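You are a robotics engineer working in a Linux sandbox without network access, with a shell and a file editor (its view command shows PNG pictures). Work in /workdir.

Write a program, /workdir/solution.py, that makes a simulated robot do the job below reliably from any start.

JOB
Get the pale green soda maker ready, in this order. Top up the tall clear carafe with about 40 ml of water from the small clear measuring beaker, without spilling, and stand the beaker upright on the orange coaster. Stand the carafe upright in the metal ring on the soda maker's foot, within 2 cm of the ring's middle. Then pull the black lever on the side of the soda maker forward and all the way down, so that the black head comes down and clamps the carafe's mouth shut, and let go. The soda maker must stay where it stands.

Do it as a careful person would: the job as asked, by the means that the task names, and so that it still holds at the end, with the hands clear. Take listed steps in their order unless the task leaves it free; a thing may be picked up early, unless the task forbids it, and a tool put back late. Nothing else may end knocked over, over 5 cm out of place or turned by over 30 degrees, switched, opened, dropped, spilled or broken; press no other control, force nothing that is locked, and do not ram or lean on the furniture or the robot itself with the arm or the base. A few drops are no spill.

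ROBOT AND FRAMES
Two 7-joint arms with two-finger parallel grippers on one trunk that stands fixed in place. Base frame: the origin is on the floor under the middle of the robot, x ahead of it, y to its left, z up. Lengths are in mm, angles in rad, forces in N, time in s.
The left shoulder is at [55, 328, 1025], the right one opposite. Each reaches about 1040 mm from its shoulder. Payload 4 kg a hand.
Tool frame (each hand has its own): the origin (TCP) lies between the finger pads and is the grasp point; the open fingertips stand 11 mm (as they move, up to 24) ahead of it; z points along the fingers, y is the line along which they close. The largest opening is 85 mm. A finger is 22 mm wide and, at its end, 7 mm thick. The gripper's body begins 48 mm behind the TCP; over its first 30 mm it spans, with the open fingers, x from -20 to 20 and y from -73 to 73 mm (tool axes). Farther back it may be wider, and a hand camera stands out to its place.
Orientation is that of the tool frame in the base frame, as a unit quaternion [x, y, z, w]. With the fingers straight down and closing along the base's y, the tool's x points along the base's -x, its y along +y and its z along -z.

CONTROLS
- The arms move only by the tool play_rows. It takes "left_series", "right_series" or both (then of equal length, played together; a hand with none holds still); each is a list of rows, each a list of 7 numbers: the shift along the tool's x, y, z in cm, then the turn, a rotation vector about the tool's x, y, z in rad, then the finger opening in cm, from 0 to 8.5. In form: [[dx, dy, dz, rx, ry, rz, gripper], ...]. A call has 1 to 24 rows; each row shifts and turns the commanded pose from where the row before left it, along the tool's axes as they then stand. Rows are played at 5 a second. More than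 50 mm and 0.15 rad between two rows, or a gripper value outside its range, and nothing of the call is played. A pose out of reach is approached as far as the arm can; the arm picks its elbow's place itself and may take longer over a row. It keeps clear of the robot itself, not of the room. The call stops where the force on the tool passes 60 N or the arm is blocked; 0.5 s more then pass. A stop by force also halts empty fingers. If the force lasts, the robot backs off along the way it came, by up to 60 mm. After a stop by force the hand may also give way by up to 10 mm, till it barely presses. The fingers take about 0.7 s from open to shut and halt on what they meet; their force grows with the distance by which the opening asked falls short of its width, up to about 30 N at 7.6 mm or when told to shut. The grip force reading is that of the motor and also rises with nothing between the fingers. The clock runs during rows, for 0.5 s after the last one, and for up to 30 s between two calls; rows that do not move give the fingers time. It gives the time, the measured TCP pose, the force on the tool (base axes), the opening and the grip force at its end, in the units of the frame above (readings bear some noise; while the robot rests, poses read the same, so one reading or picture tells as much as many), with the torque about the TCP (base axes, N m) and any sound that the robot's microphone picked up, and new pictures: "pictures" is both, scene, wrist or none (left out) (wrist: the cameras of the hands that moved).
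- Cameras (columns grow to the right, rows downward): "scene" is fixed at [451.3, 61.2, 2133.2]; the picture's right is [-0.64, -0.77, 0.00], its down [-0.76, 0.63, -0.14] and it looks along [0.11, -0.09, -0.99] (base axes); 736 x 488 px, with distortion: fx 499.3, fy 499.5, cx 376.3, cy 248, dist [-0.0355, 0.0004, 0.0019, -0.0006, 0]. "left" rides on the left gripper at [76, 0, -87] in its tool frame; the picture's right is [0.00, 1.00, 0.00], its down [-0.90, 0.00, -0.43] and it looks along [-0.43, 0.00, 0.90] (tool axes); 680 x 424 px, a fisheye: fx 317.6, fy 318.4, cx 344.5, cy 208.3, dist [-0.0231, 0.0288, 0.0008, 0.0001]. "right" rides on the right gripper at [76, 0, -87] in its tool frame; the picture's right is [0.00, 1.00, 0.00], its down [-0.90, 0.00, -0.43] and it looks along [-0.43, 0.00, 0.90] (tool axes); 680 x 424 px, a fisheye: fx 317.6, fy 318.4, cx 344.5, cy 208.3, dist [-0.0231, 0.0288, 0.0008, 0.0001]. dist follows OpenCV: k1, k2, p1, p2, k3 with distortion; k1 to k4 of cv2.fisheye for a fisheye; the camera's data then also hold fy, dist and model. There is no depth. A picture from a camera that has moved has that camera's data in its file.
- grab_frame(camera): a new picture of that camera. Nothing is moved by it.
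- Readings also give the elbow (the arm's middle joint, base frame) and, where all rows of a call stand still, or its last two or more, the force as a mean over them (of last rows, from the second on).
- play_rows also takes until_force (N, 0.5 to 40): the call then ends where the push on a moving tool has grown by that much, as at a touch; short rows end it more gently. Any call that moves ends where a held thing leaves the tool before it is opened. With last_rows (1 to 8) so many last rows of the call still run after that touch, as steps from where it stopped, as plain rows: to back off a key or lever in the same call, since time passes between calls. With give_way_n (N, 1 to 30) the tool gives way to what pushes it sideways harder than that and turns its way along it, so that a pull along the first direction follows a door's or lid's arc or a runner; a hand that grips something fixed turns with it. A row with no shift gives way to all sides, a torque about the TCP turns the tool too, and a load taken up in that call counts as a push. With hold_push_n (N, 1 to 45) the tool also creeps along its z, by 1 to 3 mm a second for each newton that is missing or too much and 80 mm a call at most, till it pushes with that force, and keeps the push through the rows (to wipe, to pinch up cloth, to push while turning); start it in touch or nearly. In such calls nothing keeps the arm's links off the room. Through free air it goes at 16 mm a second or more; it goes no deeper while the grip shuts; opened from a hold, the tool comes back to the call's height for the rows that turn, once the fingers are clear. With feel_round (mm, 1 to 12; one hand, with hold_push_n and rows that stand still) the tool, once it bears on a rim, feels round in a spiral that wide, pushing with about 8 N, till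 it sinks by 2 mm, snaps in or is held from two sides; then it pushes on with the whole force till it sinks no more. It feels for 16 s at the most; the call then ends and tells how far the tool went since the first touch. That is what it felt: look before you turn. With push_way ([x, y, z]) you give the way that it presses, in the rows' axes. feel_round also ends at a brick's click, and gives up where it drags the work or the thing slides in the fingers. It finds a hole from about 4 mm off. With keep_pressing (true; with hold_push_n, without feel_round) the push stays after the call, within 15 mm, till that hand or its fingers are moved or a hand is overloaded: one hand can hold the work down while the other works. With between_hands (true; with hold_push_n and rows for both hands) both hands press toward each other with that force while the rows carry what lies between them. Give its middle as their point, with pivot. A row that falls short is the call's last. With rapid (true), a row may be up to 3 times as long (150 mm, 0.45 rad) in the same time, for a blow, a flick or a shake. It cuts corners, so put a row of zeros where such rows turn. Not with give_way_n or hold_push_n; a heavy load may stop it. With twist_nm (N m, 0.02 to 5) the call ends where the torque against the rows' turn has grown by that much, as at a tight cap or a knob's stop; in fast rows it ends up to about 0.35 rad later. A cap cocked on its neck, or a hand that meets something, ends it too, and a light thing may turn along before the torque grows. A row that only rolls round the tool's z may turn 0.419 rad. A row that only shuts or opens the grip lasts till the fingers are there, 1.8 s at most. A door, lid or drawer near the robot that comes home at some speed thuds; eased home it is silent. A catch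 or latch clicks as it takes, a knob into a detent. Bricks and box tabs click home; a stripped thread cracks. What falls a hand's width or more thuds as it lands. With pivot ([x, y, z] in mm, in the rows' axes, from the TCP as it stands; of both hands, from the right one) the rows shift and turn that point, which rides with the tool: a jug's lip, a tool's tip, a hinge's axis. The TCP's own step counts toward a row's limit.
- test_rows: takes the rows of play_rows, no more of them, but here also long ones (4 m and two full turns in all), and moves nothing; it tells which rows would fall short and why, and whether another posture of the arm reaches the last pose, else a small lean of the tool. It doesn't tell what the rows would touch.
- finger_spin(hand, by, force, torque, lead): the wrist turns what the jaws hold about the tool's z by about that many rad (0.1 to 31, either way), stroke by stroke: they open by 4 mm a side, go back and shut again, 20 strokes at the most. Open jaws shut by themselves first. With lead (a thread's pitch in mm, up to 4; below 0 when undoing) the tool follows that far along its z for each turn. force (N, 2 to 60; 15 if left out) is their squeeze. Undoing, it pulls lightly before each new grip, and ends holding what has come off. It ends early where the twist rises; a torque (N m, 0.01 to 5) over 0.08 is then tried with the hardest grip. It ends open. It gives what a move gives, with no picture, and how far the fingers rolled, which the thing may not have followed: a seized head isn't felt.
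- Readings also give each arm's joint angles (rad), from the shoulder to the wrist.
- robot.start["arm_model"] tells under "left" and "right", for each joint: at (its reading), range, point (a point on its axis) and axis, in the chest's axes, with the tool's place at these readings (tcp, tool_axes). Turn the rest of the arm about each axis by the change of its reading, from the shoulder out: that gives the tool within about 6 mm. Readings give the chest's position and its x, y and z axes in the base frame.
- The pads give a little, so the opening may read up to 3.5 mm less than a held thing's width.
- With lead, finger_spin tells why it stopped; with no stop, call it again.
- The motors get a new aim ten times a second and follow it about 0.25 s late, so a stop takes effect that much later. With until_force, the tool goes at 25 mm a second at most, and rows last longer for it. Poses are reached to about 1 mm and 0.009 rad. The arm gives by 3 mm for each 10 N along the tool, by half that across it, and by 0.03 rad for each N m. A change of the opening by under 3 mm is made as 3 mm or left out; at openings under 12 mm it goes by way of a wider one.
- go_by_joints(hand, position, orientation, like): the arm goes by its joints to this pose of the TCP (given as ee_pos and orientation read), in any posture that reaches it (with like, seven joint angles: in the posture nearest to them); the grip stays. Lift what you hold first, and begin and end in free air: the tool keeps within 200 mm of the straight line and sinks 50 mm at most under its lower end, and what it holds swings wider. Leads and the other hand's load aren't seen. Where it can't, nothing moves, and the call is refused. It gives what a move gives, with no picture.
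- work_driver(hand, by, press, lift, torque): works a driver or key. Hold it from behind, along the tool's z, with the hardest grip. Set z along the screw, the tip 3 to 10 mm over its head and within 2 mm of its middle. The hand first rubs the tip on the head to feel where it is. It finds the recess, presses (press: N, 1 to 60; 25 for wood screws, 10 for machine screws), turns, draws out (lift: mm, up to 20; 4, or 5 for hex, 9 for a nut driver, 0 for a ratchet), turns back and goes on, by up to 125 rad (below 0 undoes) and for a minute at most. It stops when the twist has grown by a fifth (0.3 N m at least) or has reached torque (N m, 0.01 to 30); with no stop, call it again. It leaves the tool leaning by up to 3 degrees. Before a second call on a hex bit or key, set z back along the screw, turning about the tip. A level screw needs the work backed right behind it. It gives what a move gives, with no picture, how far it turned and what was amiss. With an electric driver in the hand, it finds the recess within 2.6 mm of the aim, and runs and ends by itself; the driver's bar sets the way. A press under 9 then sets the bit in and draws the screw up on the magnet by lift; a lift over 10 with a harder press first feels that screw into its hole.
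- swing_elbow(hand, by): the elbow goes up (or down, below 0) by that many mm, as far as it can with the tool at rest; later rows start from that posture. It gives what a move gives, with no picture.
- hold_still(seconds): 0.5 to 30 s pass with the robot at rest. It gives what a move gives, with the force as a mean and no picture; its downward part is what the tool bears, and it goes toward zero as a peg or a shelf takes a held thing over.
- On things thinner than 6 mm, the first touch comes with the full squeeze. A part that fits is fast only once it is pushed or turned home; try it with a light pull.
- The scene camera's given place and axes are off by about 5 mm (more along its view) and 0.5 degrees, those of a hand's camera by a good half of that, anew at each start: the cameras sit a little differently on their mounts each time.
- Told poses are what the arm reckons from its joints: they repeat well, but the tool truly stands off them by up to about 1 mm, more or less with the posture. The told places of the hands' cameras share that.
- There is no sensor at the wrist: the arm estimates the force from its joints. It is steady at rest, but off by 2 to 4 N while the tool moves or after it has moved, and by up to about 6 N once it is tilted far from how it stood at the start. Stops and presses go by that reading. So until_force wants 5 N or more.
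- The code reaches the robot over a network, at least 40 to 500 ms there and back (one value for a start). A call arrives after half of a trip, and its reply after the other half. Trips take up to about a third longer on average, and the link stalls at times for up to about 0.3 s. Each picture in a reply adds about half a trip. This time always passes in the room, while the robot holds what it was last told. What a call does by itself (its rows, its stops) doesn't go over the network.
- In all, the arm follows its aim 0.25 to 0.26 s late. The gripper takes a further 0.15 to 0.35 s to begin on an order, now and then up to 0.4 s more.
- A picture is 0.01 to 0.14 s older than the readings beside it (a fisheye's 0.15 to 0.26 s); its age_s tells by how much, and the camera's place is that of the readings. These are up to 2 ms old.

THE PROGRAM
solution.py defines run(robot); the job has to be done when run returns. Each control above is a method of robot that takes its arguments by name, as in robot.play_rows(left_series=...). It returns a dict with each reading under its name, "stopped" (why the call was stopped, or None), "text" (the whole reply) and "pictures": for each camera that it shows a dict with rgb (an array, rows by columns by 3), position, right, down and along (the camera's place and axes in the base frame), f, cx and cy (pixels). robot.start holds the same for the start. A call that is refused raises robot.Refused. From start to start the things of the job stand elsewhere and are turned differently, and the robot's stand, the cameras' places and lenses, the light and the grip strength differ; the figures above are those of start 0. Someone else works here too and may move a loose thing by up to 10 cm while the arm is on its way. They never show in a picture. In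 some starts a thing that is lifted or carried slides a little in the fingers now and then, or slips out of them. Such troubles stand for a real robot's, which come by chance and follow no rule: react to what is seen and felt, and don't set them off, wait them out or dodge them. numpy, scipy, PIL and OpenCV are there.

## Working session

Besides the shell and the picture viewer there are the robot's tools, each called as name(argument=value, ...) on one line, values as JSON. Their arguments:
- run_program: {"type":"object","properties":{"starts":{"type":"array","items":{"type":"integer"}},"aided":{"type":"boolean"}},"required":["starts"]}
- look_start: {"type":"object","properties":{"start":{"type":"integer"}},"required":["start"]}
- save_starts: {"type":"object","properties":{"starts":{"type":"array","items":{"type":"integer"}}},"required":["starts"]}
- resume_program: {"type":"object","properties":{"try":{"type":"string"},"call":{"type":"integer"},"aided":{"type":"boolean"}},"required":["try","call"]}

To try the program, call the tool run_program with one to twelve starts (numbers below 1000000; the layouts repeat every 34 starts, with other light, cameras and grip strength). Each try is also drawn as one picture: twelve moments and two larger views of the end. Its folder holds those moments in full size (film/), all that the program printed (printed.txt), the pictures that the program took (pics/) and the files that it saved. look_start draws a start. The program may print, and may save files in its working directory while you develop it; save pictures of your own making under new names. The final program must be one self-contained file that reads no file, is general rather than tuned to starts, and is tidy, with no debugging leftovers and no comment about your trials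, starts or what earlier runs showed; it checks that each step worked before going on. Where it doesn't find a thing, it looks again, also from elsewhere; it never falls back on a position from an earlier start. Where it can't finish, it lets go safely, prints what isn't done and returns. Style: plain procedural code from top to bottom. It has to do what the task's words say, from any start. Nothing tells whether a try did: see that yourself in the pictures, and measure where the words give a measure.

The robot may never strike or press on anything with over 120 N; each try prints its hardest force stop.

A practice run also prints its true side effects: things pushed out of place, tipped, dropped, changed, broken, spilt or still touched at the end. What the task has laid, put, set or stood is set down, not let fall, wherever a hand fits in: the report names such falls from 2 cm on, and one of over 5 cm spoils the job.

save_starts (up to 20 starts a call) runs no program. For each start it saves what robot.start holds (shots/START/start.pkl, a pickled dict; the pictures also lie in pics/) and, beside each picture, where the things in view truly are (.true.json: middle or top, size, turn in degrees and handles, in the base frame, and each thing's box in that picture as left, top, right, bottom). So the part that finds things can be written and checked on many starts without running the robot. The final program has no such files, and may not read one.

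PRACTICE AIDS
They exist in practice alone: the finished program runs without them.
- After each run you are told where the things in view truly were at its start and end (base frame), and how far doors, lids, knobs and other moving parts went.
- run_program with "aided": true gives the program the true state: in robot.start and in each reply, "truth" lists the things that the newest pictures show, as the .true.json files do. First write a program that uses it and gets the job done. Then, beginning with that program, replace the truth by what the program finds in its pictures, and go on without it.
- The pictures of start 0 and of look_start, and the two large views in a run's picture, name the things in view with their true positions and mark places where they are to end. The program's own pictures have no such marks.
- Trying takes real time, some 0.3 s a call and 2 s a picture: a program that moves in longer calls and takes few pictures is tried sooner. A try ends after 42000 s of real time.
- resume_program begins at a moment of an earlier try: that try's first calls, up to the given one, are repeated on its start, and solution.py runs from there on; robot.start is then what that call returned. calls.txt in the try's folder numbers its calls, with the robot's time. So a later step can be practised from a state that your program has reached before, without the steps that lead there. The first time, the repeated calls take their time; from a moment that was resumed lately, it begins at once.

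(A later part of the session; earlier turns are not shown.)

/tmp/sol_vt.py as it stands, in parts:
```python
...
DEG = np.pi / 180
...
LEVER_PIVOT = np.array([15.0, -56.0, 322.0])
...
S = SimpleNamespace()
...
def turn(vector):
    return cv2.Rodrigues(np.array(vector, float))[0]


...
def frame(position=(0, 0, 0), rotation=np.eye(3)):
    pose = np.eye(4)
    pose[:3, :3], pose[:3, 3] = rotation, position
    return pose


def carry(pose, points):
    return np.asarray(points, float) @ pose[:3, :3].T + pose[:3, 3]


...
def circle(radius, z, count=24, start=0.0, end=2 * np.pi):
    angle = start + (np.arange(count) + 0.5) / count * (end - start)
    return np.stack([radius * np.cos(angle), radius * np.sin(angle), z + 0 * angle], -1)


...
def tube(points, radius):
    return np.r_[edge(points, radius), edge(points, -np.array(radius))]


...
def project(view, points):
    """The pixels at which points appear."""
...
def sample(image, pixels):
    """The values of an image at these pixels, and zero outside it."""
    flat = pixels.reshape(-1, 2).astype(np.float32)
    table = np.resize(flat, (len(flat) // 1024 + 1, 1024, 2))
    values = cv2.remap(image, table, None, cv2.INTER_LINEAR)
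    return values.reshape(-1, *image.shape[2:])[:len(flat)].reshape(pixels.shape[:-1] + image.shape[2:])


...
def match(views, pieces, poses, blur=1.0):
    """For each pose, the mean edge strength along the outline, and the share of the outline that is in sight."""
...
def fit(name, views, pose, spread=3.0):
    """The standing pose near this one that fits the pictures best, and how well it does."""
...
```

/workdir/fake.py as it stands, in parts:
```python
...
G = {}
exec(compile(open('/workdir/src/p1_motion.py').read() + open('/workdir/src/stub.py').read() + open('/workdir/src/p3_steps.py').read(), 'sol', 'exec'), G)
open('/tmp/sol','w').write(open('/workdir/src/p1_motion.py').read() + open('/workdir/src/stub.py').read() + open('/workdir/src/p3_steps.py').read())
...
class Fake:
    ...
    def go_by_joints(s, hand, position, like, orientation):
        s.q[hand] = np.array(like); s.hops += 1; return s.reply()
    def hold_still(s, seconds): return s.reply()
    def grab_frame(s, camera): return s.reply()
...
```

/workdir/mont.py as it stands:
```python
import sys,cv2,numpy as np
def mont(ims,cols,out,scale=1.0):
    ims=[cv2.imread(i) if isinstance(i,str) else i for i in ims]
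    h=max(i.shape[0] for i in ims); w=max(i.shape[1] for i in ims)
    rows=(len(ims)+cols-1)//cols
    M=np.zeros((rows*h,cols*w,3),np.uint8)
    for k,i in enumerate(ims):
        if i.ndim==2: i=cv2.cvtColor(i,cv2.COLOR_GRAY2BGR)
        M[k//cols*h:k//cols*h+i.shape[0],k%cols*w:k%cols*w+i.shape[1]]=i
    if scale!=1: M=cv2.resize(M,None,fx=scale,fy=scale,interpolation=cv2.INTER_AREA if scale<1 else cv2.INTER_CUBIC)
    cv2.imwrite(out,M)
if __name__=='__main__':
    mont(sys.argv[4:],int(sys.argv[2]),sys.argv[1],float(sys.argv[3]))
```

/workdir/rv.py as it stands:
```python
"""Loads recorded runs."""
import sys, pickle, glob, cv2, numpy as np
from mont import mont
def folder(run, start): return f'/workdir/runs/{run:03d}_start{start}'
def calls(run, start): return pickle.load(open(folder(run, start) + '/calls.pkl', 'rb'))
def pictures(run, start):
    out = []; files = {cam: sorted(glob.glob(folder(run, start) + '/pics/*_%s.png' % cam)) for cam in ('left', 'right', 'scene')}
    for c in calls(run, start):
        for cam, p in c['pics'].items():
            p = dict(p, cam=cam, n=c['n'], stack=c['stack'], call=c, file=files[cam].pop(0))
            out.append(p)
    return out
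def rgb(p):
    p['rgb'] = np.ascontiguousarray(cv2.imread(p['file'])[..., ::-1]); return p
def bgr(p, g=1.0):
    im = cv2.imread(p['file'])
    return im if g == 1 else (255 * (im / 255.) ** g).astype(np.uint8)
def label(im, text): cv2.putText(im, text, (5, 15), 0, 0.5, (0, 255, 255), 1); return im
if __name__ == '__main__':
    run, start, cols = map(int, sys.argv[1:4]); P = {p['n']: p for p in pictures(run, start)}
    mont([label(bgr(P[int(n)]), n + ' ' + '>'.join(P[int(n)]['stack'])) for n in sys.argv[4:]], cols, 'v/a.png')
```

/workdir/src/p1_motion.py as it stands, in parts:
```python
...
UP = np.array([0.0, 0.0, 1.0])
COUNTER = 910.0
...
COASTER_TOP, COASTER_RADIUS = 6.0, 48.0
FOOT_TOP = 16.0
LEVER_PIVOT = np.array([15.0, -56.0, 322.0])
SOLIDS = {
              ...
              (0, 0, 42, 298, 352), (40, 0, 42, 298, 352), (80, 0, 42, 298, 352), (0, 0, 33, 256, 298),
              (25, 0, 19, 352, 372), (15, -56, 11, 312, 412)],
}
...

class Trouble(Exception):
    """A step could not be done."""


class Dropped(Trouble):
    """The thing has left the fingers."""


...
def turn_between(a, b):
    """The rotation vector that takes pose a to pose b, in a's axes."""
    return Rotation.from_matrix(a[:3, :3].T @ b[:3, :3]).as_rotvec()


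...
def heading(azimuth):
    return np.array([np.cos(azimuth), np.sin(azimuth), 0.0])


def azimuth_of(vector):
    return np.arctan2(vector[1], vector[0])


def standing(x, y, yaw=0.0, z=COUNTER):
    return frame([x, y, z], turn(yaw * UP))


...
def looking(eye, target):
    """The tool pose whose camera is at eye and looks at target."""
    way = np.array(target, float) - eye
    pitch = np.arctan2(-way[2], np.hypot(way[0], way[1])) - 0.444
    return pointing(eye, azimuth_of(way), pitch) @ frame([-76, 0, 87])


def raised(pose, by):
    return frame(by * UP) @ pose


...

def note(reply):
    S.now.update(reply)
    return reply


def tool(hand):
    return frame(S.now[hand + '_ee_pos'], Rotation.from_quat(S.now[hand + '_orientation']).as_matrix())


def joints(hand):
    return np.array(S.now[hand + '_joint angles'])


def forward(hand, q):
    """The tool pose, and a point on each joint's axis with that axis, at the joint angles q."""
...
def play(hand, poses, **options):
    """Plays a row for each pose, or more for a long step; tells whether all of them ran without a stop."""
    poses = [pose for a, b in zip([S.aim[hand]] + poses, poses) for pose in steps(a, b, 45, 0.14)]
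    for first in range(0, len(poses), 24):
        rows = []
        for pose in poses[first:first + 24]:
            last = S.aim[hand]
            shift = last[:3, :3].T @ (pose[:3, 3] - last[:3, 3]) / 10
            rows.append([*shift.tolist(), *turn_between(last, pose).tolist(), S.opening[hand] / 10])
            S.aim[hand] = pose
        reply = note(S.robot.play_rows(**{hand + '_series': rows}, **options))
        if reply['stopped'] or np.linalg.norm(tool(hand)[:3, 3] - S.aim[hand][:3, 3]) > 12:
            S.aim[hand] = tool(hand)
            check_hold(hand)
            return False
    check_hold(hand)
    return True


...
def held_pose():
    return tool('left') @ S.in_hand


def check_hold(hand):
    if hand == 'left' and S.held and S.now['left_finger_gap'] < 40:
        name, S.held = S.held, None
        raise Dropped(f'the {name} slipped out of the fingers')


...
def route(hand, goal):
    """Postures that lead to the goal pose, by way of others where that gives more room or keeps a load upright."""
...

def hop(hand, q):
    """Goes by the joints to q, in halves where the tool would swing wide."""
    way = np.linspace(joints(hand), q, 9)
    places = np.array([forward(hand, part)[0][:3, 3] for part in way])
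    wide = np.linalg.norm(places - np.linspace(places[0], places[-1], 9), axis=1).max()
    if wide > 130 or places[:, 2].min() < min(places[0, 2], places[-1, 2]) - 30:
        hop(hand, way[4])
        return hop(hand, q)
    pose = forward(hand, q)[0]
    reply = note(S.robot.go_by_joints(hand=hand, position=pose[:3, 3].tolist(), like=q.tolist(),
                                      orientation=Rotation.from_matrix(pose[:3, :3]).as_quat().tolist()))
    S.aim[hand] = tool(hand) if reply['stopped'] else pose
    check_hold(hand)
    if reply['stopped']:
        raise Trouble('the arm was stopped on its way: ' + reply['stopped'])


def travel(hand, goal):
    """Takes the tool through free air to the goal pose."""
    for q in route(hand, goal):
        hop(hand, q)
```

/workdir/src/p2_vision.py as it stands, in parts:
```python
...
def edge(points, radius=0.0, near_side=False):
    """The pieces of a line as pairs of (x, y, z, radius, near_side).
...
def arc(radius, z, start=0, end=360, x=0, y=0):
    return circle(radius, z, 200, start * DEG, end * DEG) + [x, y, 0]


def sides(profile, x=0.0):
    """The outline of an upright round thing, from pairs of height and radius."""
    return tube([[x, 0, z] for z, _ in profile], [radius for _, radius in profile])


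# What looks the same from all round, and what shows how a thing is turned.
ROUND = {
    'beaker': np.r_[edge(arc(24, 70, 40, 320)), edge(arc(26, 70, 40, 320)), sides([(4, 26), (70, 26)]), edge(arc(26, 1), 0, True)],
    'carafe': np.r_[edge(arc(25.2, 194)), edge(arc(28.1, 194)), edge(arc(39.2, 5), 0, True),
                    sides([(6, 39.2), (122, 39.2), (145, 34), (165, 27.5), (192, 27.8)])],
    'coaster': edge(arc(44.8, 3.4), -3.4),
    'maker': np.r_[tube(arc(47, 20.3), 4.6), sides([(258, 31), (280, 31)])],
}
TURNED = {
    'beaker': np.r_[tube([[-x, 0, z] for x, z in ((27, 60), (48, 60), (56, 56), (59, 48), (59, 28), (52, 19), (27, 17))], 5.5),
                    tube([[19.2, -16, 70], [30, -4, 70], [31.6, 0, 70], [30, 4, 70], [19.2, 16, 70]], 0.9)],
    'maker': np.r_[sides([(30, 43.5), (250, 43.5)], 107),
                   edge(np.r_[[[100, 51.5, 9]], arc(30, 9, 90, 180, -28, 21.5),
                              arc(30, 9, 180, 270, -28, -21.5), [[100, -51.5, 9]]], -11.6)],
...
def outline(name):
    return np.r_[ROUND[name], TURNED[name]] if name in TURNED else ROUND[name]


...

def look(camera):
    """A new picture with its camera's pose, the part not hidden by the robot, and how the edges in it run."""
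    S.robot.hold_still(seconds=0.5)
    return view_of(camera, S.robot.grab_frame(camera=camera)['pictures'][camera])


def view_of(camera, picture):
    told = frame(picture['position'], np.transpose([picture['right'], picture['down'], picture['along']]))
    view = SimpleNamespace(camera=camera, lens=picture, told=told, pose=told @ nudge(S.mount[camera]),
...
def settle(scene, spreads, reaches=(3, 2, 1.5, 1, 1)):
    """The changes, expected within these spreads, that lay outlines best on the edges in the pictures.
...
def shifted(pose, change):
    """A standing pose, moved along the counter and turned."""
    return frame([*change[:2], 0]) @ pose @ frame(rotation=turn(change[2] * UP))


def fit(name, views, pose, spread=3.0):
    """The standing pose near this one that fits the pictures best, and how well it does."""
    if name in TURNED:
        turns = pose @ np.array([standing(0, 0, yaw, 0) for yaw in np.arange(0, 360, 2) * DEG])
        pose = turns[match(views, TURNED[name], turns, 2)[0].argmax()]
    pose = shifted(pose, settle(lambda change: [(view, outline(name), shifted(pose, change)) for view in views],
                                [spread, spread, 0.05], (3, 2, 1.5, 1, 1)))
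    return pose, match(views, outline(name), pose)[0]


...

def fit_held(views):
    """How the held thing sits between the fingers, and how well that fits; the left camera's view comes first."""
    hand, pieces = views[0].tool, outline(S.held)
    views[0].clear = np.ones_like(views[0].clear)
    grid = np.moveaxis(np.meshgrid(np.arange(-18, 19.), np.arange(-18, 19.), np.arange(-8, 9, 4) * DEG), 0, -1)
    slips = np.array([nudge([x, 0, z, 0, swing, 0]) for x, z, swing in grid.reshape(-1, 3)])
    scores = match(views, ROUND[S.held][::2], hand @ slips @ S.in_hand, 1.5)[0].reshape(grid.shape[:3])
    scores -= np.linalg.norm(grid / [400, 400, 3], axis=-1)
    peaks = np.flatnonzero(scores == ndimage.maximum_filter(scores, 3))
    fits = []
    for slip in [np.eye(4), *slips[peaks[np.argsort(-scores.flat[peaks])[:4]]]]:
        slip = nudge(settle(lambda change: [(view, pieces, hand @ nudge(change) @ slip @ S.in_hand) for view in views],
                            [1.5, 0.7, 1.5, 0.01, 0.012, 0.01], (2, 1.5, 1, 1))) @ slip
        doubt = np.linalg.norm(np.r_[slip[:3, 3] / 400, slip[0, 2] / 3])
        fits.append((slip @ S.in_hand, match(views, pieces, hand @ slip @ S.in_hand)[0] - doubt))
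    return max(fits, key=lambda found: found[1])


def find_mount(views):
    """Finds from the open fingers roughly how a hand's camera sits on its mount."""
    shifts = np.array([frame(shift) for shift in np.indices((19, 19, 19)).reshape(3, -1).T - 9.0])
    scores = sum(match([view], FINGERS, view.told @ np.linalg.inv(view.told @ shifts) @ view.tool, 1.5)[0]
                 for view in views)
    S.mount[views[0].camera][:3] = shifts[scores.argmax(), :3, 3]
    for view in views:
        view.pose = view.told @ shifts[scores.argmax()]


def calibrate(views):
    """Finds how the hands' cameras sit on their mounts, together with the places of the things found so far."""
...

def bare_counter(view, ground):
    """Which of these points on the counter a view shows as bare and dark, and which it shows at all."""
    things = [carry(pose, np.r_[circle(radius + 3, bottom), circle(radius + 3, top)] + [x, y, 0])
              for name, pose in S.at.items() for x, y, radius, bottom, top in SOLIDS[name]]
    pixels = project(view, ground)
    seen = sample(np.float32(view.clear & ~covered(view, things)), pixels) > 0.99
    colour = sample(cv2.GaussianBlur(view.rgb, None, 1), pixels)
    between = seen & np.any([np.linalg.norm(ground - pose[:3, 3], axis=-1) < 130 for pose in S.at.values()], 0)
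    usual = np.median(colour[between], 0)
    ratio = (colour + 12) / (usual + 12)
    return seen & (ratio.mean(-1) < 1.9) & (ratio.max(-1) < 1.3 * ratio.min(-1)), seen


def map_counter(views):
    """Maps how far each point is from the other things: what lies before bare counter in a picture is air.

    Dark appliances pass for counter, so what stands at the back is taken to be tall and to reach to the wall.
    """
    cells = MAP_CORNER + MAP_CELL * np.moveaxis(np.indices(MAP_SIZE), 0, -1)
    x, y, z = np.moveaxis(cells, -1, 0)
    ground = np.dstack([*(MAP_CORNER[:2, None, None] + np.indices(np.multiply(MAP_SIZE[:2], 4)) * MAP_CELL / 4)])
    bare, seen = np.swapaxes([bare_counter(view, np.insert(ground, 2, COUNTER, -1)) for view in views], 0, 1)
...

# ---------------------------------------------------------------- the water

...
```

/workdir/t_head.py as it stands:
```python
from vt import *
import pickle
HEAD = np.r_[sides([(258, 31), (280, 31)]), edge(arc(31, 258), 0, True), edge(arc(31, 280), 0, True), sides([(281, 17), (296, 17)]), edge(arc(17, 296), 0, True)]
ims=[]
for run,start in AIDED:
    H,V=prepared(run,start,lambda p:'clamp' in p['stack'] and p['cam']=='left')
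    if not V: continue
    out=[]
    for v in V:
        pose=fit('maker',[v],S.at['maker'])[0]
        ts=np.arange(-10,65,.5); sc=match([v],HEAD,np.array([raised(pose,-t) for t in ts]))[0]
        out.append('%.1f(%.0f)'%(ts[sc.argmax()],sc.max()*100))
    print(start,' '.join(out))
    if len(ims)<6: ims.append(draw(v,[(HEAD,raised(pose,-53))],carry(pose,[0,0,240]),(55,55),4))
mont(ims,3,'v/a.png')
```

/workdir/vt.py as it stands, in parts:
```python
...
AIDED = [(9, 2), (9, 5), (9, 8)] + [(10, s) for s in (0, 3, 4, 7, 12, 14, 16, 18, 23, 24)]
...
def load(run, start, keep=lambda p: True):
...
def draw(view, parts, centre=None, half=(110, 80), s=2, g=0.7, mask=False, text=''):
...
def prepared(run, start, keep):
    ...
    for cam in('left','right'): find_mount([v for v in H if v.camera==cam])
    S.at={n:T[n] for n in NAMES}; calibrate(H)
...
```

View /workdir/v/a.png

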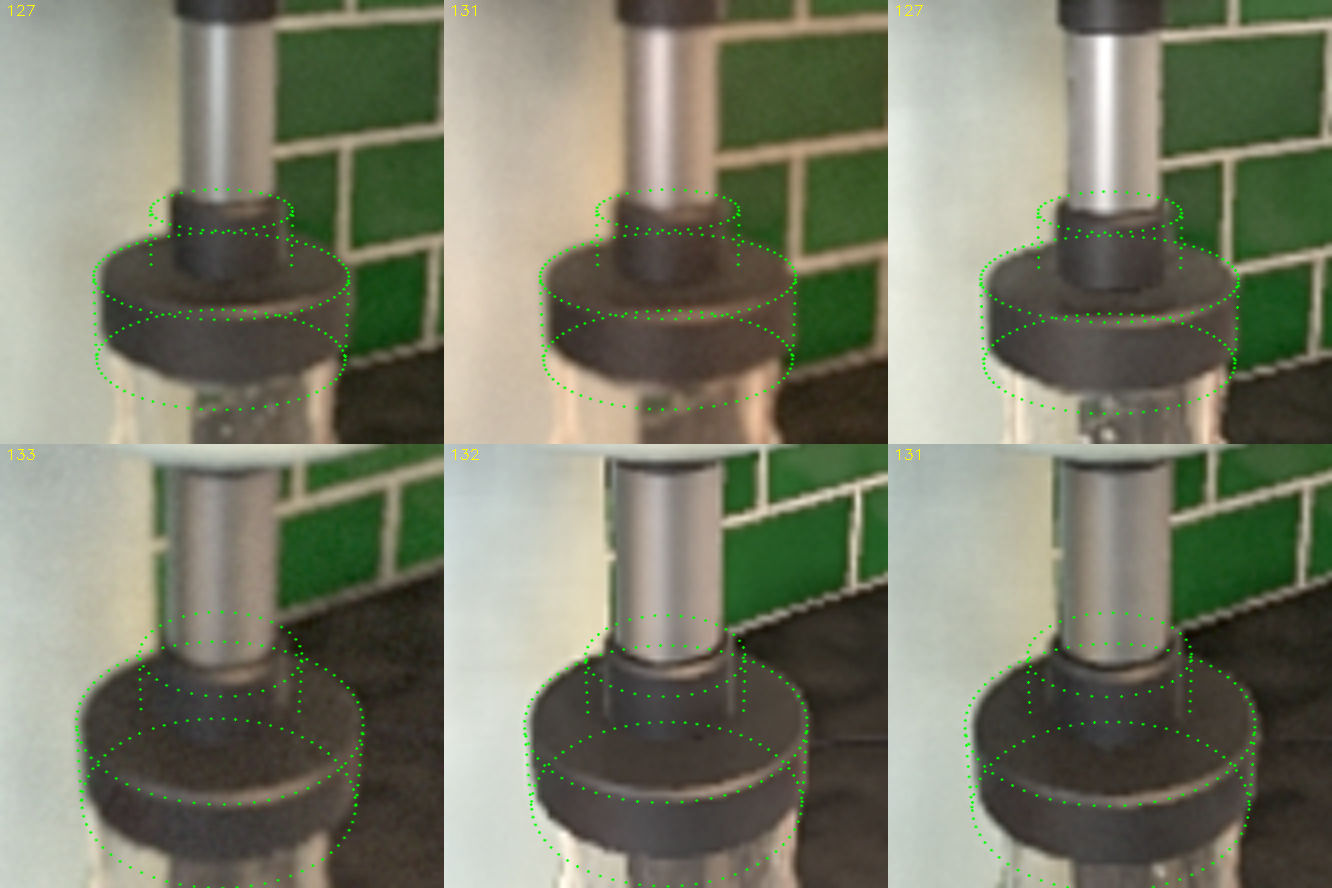

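```bash
cd /workdir && export OMP_NUM_THREADS=1 OPENBLAS_NUM_THREADS=1 && sed -i 's/^HEAD = .*/HEAD = np.r_[sides([(265, 30.5), (280, 30.5)]), edge(arc(30.5, 265), 0, True), edge(arc(30, 280.5)), edge(arc(12, 298), 0, True)]/' t_head.py && python t_head.py
cat > t_orange.py <<'E'
from vt import *
for run,start in AIDED:
    H=load(run,start,lambda p:p['cam']!='scene' and 'survey' in p['stack']); T=H[-1].truth
    out=[]
    for v in H:
        c=sample(v.rgb,project(v,carry(T['coaster'],circle(25,6)))); out.append(np.median(c,0).astype(int).tolist())
    print(start,out)
E
python t_orange.py
```

```text
2 0.5(55) 11.5(52) 21.5(47) 30.5(55) 37.5(52) 41.5(49) 46.5(56) 50.5(52) 52.0(60) 53.0(57) 53.0(61)
5 2.0(64) 13.5(49) 23.0(52) 31.5(52) 39.0(54) 43.5(57) 48.0(57) 51.5(63) 53.0(63) 53.0(62) 53.5(65)
8 2.5(64) 13.5(57) 23.0(56) 31.5(56) 39.0(59) 42.5(59) 47.0(60) 50.5(54) 53.5(64) 54.0(68) 54.5(69)
0 3.0(62) 11.0(60) 21.5(79) 30.0(73) 37.5(70) 42.5(67) 47.0(70) 52.5(69) 52.5(72) 53.5(70) 54.5(74)
3 0.0(73) 11.5(67) 20.5(80) 30.0(75) 37.5(73) 42.0(75) 47.5(78) 51.0(79) 52.5(81) 52.5(82) 53.0(83)
4 1.0(70) 12.5(65) 22.0(72) 31.0(70) 38.5(68) 42.5(66) 49.5(69) 51.0(72) 53.0(70) 53.0(71) 53.0(72)
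14 0.5(66) 12.0(67) 21.0(79) 30.5(77) 37.5(75) 42.0(71) 46.0(78) 51.0(80) 52.0(81) 52.5(82) 53.0(84)
16 1.5(65) 12.0(61) 22.0(72) 31.5(69) 40.0(65) 43.5(68) 50.0(66) 52.0(74) 53.0(70) 53.5(70) 53.5(72)
23 1.0(70) 12.0(68) 21.5(74) 31.0(79) 38.0(77) 43.0(77) 47.0(77) 51.5(81) 53.5(84) 53.5(84) 53.5(87)
2 [[193, 66, 16], [217, 83, 27], [235, 105, 47], [243, 92, 21], [247, 113, 49], [254, 135, 71]]
5 [[187, 67, 15], [241, 103, 33], [253, 124, 62], [248, 79, 16], [254, 124, 56], [254, 129, 68]]
8 [[209, 80, 26], [223, 93, 45], [254, 124, 52], [228, 86, 21], [243, 101, 37], [254, 114, 54]]
0 [[211, 68, 14], [254, 98, 20], [233, 86, 26], [224, 83, 20], [242, 98, 31], [231, 94, 30]]
3 [[193, 69, 19], [230, 89, 22], [244, 111, 52], [230, 82, 20], [246, 114, 51], [253, 122, 63]]
4 [[187, 67, 17], [209, 79, 19], [245, 104, 37], [207, 79, 18], [206, 84, 24], [218, 93, 33]]
7 [[196, 71, 20], [224, 85, 23], [239, 100, 38], [212, 81, 20], [243, 103, 36], [233, 102, 42]]
12 [[229, 75, 19], [237, 86, 24], [237, 94, 37], [254, 102, 29], [254, 116, 44], [255, 122, 56]]
14 [[235, 88, 33], [242, 97, 36], [228, 104, 49], [209, 75, 21], [237, 105, 48], [238, 111, 55]]
16 [[200, 69, 19], [229, 84, 23], [249, 101, 38], [243, 89, 24], [251, 98, 28], [247, 103, 45]]
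18 [[191, 64, 19], [254, 96, 31], [242, 98, 40], [210, 79, 23], [249, 109, 42], [239, 110, 49]]
23 [[200, 73, 18], [195, 71, 15], [242, 96, 28], [232, 82, 17], [254, 100, 35], [254, 118, 45]]
24 [[175, 64, 25], [213, 78, 26], [211, 79, 18], [205, 75, 15], [249, 98, 32], [254, 102, 27]]
```

```bash
cd /workdir && export OMP_NUM_THREADS=1 OPENBLAS_NUM_THREADS=1 && cat > t_lever.py <<'E'
from vt import *
LEVER = tube([[0,0,25],[0,0,88]], 7.5)
ims=[]
def lp(pose,a): return pose@frame(LEVER_PIVOT,turn([0,-a*DEG,0]))
for run,start in AIDED:
    H,V=prepared(run,start,lambda p:'clamp' in p['stack'])
    R=[v for v in V if v.camera=='right']; V=[v for v in V if v.camera=='left']
    if not V: continue
    out=[]
    for vs in ([V[0]],[V[0],R[0]],[V[-1]],[V[-1],R[-1]]):
        pose=fit('maker',vs[:1],S.at['maker'])[0]
        ts=np.arange(-5,95,1); sc=match(vs,LEVER,np.array([lp(pose,t) for t in ts]))[0]
        out.append('%.1f(%.0f)'%(ts[sc.argmax()],sc.max()*100))
    print(start,' '.join(out))
    if start in (0,3):
        ims+=[draw(V[0],[(LEVER,lp(pose,0))],carry(pose,[0,-56,350]),(55,55),4),draw(R[0],[(LEVER,lp(pose,0))],carry(pose,[15,-56,370]),(110,110),2),draw(V[-1],[(LEVER,lp(pose,85))],carry(pose,[-30,-56,330]),(55,55),4)]
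mont(ims,3,'v/a.png')
E
python t_lever.py
```

```text
2 0.0(59) 1.0(42) 85.0(66) 84.0(60)
5 -1.0(53) -1.0(63) 85.0(69) 85.0(60)
8 -1.0(62) -2.0(78) 84.0(57) 84.0(53)
0 17.0(23) -1.0(58) 86.0(62) 86.0(57)
3 0.0(55) -2.0(68) 85.0(68) 85.0(62)
4 1.0(48) 1.0(39) 85.0(62) 85.0(55)
14 0.0(50) 0.0(55) 85.0(69) 85.0(59)
16 0.0(26) 13.0(41) 86.0(65) 86.0(61)
23 0.0(28) 8.0(43) 85.0(70) 85.0(62)
```

View /workdir/v/a.png

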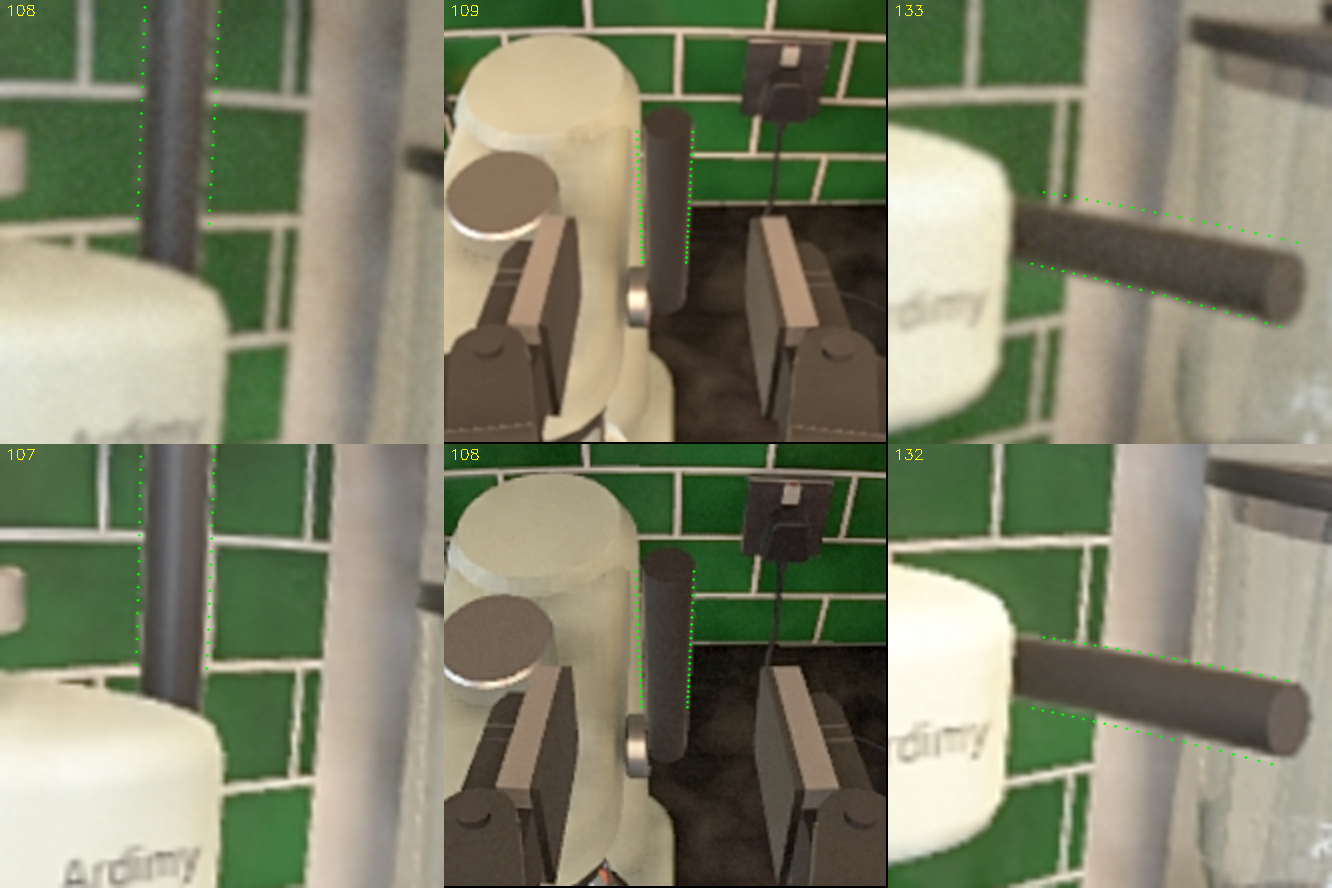

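```bash
cd /workdir && cp -r src src_old1 && python - <<'E'
import re
p=open('src/p1_motion.py').read()
p=p.replace("""              (25, 0, 19, 352, 372), (15, -56, 11, 312, 412)],""","""              (25, 0, 19, 352, 372), (15, -56, 11, 312, 412), (-25, -56, 11, 312, 340), (-60, -56, 15, 312, 340)],""")
p=p.replace('''class Trouble(Exception):
    """A step could not be done."""


class Dropped(Trouble):
    """The thing has left the fingers."""
''','''class Trouble(Exception):
    """A step did not work, or things are not as they were."""
''')
p=p.replace('''def check_hold(hand):
    if hand == 'left' and S.held and S.now['left_finger_gap'] < 40:
        name, S.held = S.held, None
        raise Dropped(f'the {name} slipped out of the fingers')
''','''def ground(name, places):
    """The height on which a thing stands at these places."""
    base, top = {'beaker': ('coaster', COASTER_TOP), 'carafe': ('maker', FOOT_TOP)}.get(name, (name, 0))
    return COUNTER + (top and top * (np.linalg.norm(places[..., :2] - S.at[base][:2, 3], axis=-1) < 40))


def release():
    """Notes that what was held now stands under the hand, and returns its name."""
    name, pose, S.held = S.held, held_pose(), None
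    S.at[name] = standing(*pose[:2, 3], azimuth_of(pose[:3, 0]), ground(name, pose[:3, 3]))
    return name


def check_hold():
    if S.held and S.now['left_finger_gap'] < 40:
        raise Trouble(f'the {release()} slipped out of the fingers')
''')
p=p.replace('''def note(reply):
    S.now.update(reply)
    return reply
''','''def note(reply):
    S.now.update(reply)
    return reply


def wait(seconds):
    note(S.robot.hold_still(seconds=seconds))
    check_hold()
''')
p=p.replace("check_hold(hand)","check_hold()")
a=p.index('def hop('); b=p.index('def travel(')
p=p[:a]+'''def hop(hand, q):
    """Goes by the joints to q, in halves where the tool would swing wide or the arm finds no way."""
    way = np.linspace(joints(hand), q, 9)
    places = np.array([forward(hand, part)[0][:3, 3] for part in way])
    wide = np.linalg.norm(places - np.linspace(places[0], places[-1], 9), axis=1).max()
    if wide < 130 and places[:, 2].min() > min(places[0, 2], places[-1, 2]) - 30:
        pose = forward(hand, q)[0]
        try:
            reply = note(S.robot.go_by_joints(hand=hand, position=pose[:3, 3].tolist(), like=q.tolist(),
                                              orientation=Rotation.from_matrix(pose[:3, :3]).as_quat().tolist()))
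        except S.robot.Refused as refusal:
            if np.abs(q - way[0]).max() < 0.15:
                raise Trouble(f'the arm finds no way: {refusal}')
        else:
            S.aim[hand] = tool(hand) if reply['stopped'] else pose
            check_hold()
            if reply['stopped']:
                raise Trouble('the arm was stopped on its way: ' + reply['stopped'])
            return
    hop(hand, way[4])
    hop(hand, q)


'''+p[b:]
open('src/p1_motion.py','w').write(p)

p=open('src/p2_vision.py').read()
p=p.replace("""# What looks the same from all round""","""LEVER = tube([[0, 0, 30], [0, 0, 88]], 6.3)
HEAD = np.r_[sides([(265, 30.5), (280, 30.5)]), edge(arc(30.5, 265), 0, True), edge(arc(30, 280.5)), edge(arc(12, 298), 0, True)]
# What looks the same from all round""")
p=p.replace("""sides([(258, 31), (280, 31)])]""","""sides([(265, 30.5), (280, 30.5)])]""")
p=p.replace("""    'maker': np.r_[sides([(30, 43.5), (250, 43.5)], 107),""","""    'maker': np.r_[sides([(30, 43.5), (250, 43.5)], 107), LEVER + [*LEVER_PIVOT, 0, 0],""")
p=p.replace('''def look(camera):
    """A new picture with its camera's pose, the part not hidden by the robot, and how the edges in it run."""
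    S.robot.hold_still(seconds=0.5)
    return view_of(camera, S.robot.grab_frame(camera=camera)['pictures'][camera])


def view_of(camera, picture):
''','''def look(*cameras):
    """New views from these cameras, with the robot at rest."""
    wait(0.5)
    return [view_of(camera, S.robot.grab_frame(camera=camera)['pictures'][camera]) for camera in cameras]


def view_of(camera, picture):
    """A picture with its camera's pose, the part not hidden by the robot, and how the edges in it run."""
''')
a=p.index('def fit(name'); b=p.index('def fit_held')
p=p[:a]+'''def orange_share(views, pose):
    red, green, blue = np.concatenate([sample(view.rgb, project(view, carry(pose, circle(35, 6)))) for view in views]).T
    return np.mean((red > 1.5 * green) & (green > 1.3 * blue))


def fit(name, views, pose):
    """The standing pose near this one that fits the pictures best, and how well it does."""
    if name in TURNED:
        turns = pose @ np.array([standing(0, 0, yaw, 0) for yaw in np.arange(0, 360, 2) * DEG])
        pose = turns[match(views, TURNED[name], turns, 2)[0].argmax()]
    pose = shifted(pose, settle(lambda change: [(view, outline(name), shifted(pose, change)) for view in views], [3, 3, 0.05]))
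    return pose, match(views, outline(name), pose)[0] * (name != 'coaster' or orange_share(views, pose) > 0.1)


def search(name, views, middle, reach):
    """The best fit of a thing within reach of a place."""
    offsets = np.arange(-reach, reach + 1, 5.0)
    poses = np.tile(frame(middle), (len(offsets), len(offsets), 1, 1))
    poses[..., 0, 3] += offsets[:, None]
    poses[..., 1, 3] += offsets
    poses[..., 2, 3] = ground(name, poses[..., 3])
    scores = match(views, ROUND[name][::5], poses, 2)[0]
    peaks = (scores == ndimage.maximum_filter(scores, 5))
    likely = poses[peaks][np.argsort(-scores[peaks])[:8]]
    S.dbg = [fit(name, views, pose) for pose in likely]
    return max(S.dbg, key=lambda found: found[1])


'''+p[b:]
p=p.replace('''    S.mount[views[0].camera][:3] = shifts[scores.argmax(), :3, 3]
''','''    S.mount[views[0].camera] = np.r_[shifts[scores.argmax(), :3, 3], 0, 0, 0]
''')
p=p.replace("def bare_counter(view, ground):","def bare_counter(view, points):").replace("pixels = project(view, ground)","pixels = project(view, points)").replace("np.linalg.norm(ground - pose[:3, 3], axis=-1) < 130","np.linalg.norm(points - pose[:3, 3], axis=-1) < 130")
a=p.index('def map_counter'); b=p.index('# ---------------------------------------------------------------- the water')
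p=p[:a]+re.sub(r'\bground\b','plan',p[a:b])+'''# ---------------------------------------------------------------- the water and the lever

def water_level(sightings, near, far, lowest, highest):
    """The height of the water in a round vessel, from pairs of a view and the vessel's pose in it.

    The water's edge shows at the near radius in front, and through the glass at the far radius behind.
    """
    heights, scores = np.arange(lowest, highest, 0.1), 0
    for view, pose in sightings:
        rim = arc(near, 0)
        rim[rim[:, 0] < 0, 0] *= far / near
        line = edge(carry(standing(0, 0, azimuth_of(carry(np.linalg.inv(pose), view.pose[:3, 3])), 0), rim))
        line[..., 2] = -(line[..., :2] @ pose[2, :2]) / pose[2, 2]
        scores += match([view], line, pose @ np.array([frame(height * UP) for height in heights]))[0]
    S.dbg = heights, scores
    return heights[scores.argmax()]


def lever_angle(views):
    """How far the lever is down, as it and the head that it drives show."""
    angles = np.arange(0, 88) * DEG
    levers = S.at['maker'] @ np.array([frame(LEVER_PIVOT, turn([0, -angle, 0])) for angle in angles])
    heads = np.array([raised(S.at['maker'], -HEAD_TRAVEL * np.sin(1.06 * angle)) for angle in angles])
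    return angles[(match(views, LEVER, levers)[0] + match(views, HEAD, heads)[0]).argmax()]


# ---------------------------------------------------------------- looking round

LOOKOUTS = [('left', (380, 130, 1330), (660, 70, 950)), ('left', (520, 190, 1340), (640, 130, 910)),
            ('left', (470, 450, 1330), (640, 130, 930)), ('left', (330, 330, 1330), (640, 80, 950)),
            ('right', (400, -70, 1300), (660, 30, 980)), ('right', (520, -90, 1340), (640, -20, 910)),
            ('right', (330, -270, 1330), (640, 20, 950))]
LEAST_SCORE = {'maker': 0.4, 'coaster': 0.5, 'carafe': 0.35, 'beaker': 0.3}


def survey(attempt):
    """Finds the things of the job from the lookouts, which differ a little at each attempt.

    The first time that all are found, it also calibrates the cameras and maps the counter.
    """
    views = []
    for hand, eye, target in LOOKOUTS:
        if hand == 'right' or not S.held:
            try:
                way = route(hand, looking(eye + min(attempt, 1) * 35 * heading(2.4 * attempt), target))
            except Trouble:
                continue
            for q in way:
                hop(hand, q)
            views += look(hand)
    if not views:
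        raise Trouble('no lookout can be reached')
    first = not len(S.counter_places)
    for hand in {view.camera for view in views if first}:
        find_mount([view for view in views if view.camera == hand])
    for name in LEAST_SCORE:
        if name != S.held:
            pose, score = search(name, views, [660, 40, COUNTER], 350)
            log('survey', name, pose, score, [found[1] for found in S.dbg])
            if score < LEAST_SCORE[name]:
                raise Trouble(f'the {name} was not found')
            S.at[name] = pose
            if first and name in ('coaster', 'beaker'):
                calibrate(views)
    if first:
        map_counter(views + [S.first_view] + look('scene'))
        S.beaker_sightings = [(view, S.at['beaker']) for view in views]


def apart(a, b):
    return np.linalg.norm(a[:2, 3] - b[:2, 3])


def check_things(needed):
    """Places the needed thing exactly, and checks that no other has been moved; returns the hands' views."""
    views = look('left', 'right')
    for name, before in S.at.items():
        if name != S.held:
            pose, score = fit(name, views, before)
            log('check', name + '*' * (name == needed), pose, score, [])
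            if score < LEAST_SCORE[name] + 0.1:
                pose, score = max((pose, score), search(name, views, before[:3, 3], 125), key=lambda found: found[1])
                log('search', name + '*' * (name == needed), pose, score, [found[1] for found in S.dbg])
            moved = apart(pose, before) > 8 or name == 'beaker' and np.linalg.norm(turn_between(pose, before)) > 0.3
            if score > LEAST_SCORE[name] and (moved or name == needed):
                S.at[name] = pose
                if moved:
                    raise Trouble(f'the {name} has been moved')
            elif name == needed:
                raise Trouble(f'the {name} is not seen where it stood')
    return views


def check_grip(views=None):
    """Finds how the held thing now sits between the fingers."""
    in_hand, score = fit_held(views or look('left'))
    log('held', S.held, in_hand, score, [])
    if score > 0.3:
        S.in_hand = in_hand
'''
open('src/p2_vision.py','w').write(p)
p=open('src/p1_motion.py').read()
p=p.replace("FOOT_TOP = 16.0\n","FOOT_TOP, HEAD_TRAVEL = 16.0, 53.3\n")
open('src/p1_motion.py','w').write(p)
E
sed -n '/^def map_counter/,/^# ---/p' src/p2_vision.py | grep -n plan
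```

```text
8:    plan = np.dstack([*(MAP_CORNER[:2, None, None] + np.indices(np.multiply(MAP_SIZE[:2], 4)) * MAP_CELL / 4)])
9:    bare, seen = np.swapaxes([bare_counter(view, np.insert(plan, 2, COUNTER, -1)) for view in views], 0, 1)
20:    front = np.percentile(plan[counter.argmax(0)[rows], 0, 0], 25)
21:    beside = (y < plan[0, rows, 1].min()) | (y > plan[0, rows, 1].max())
```

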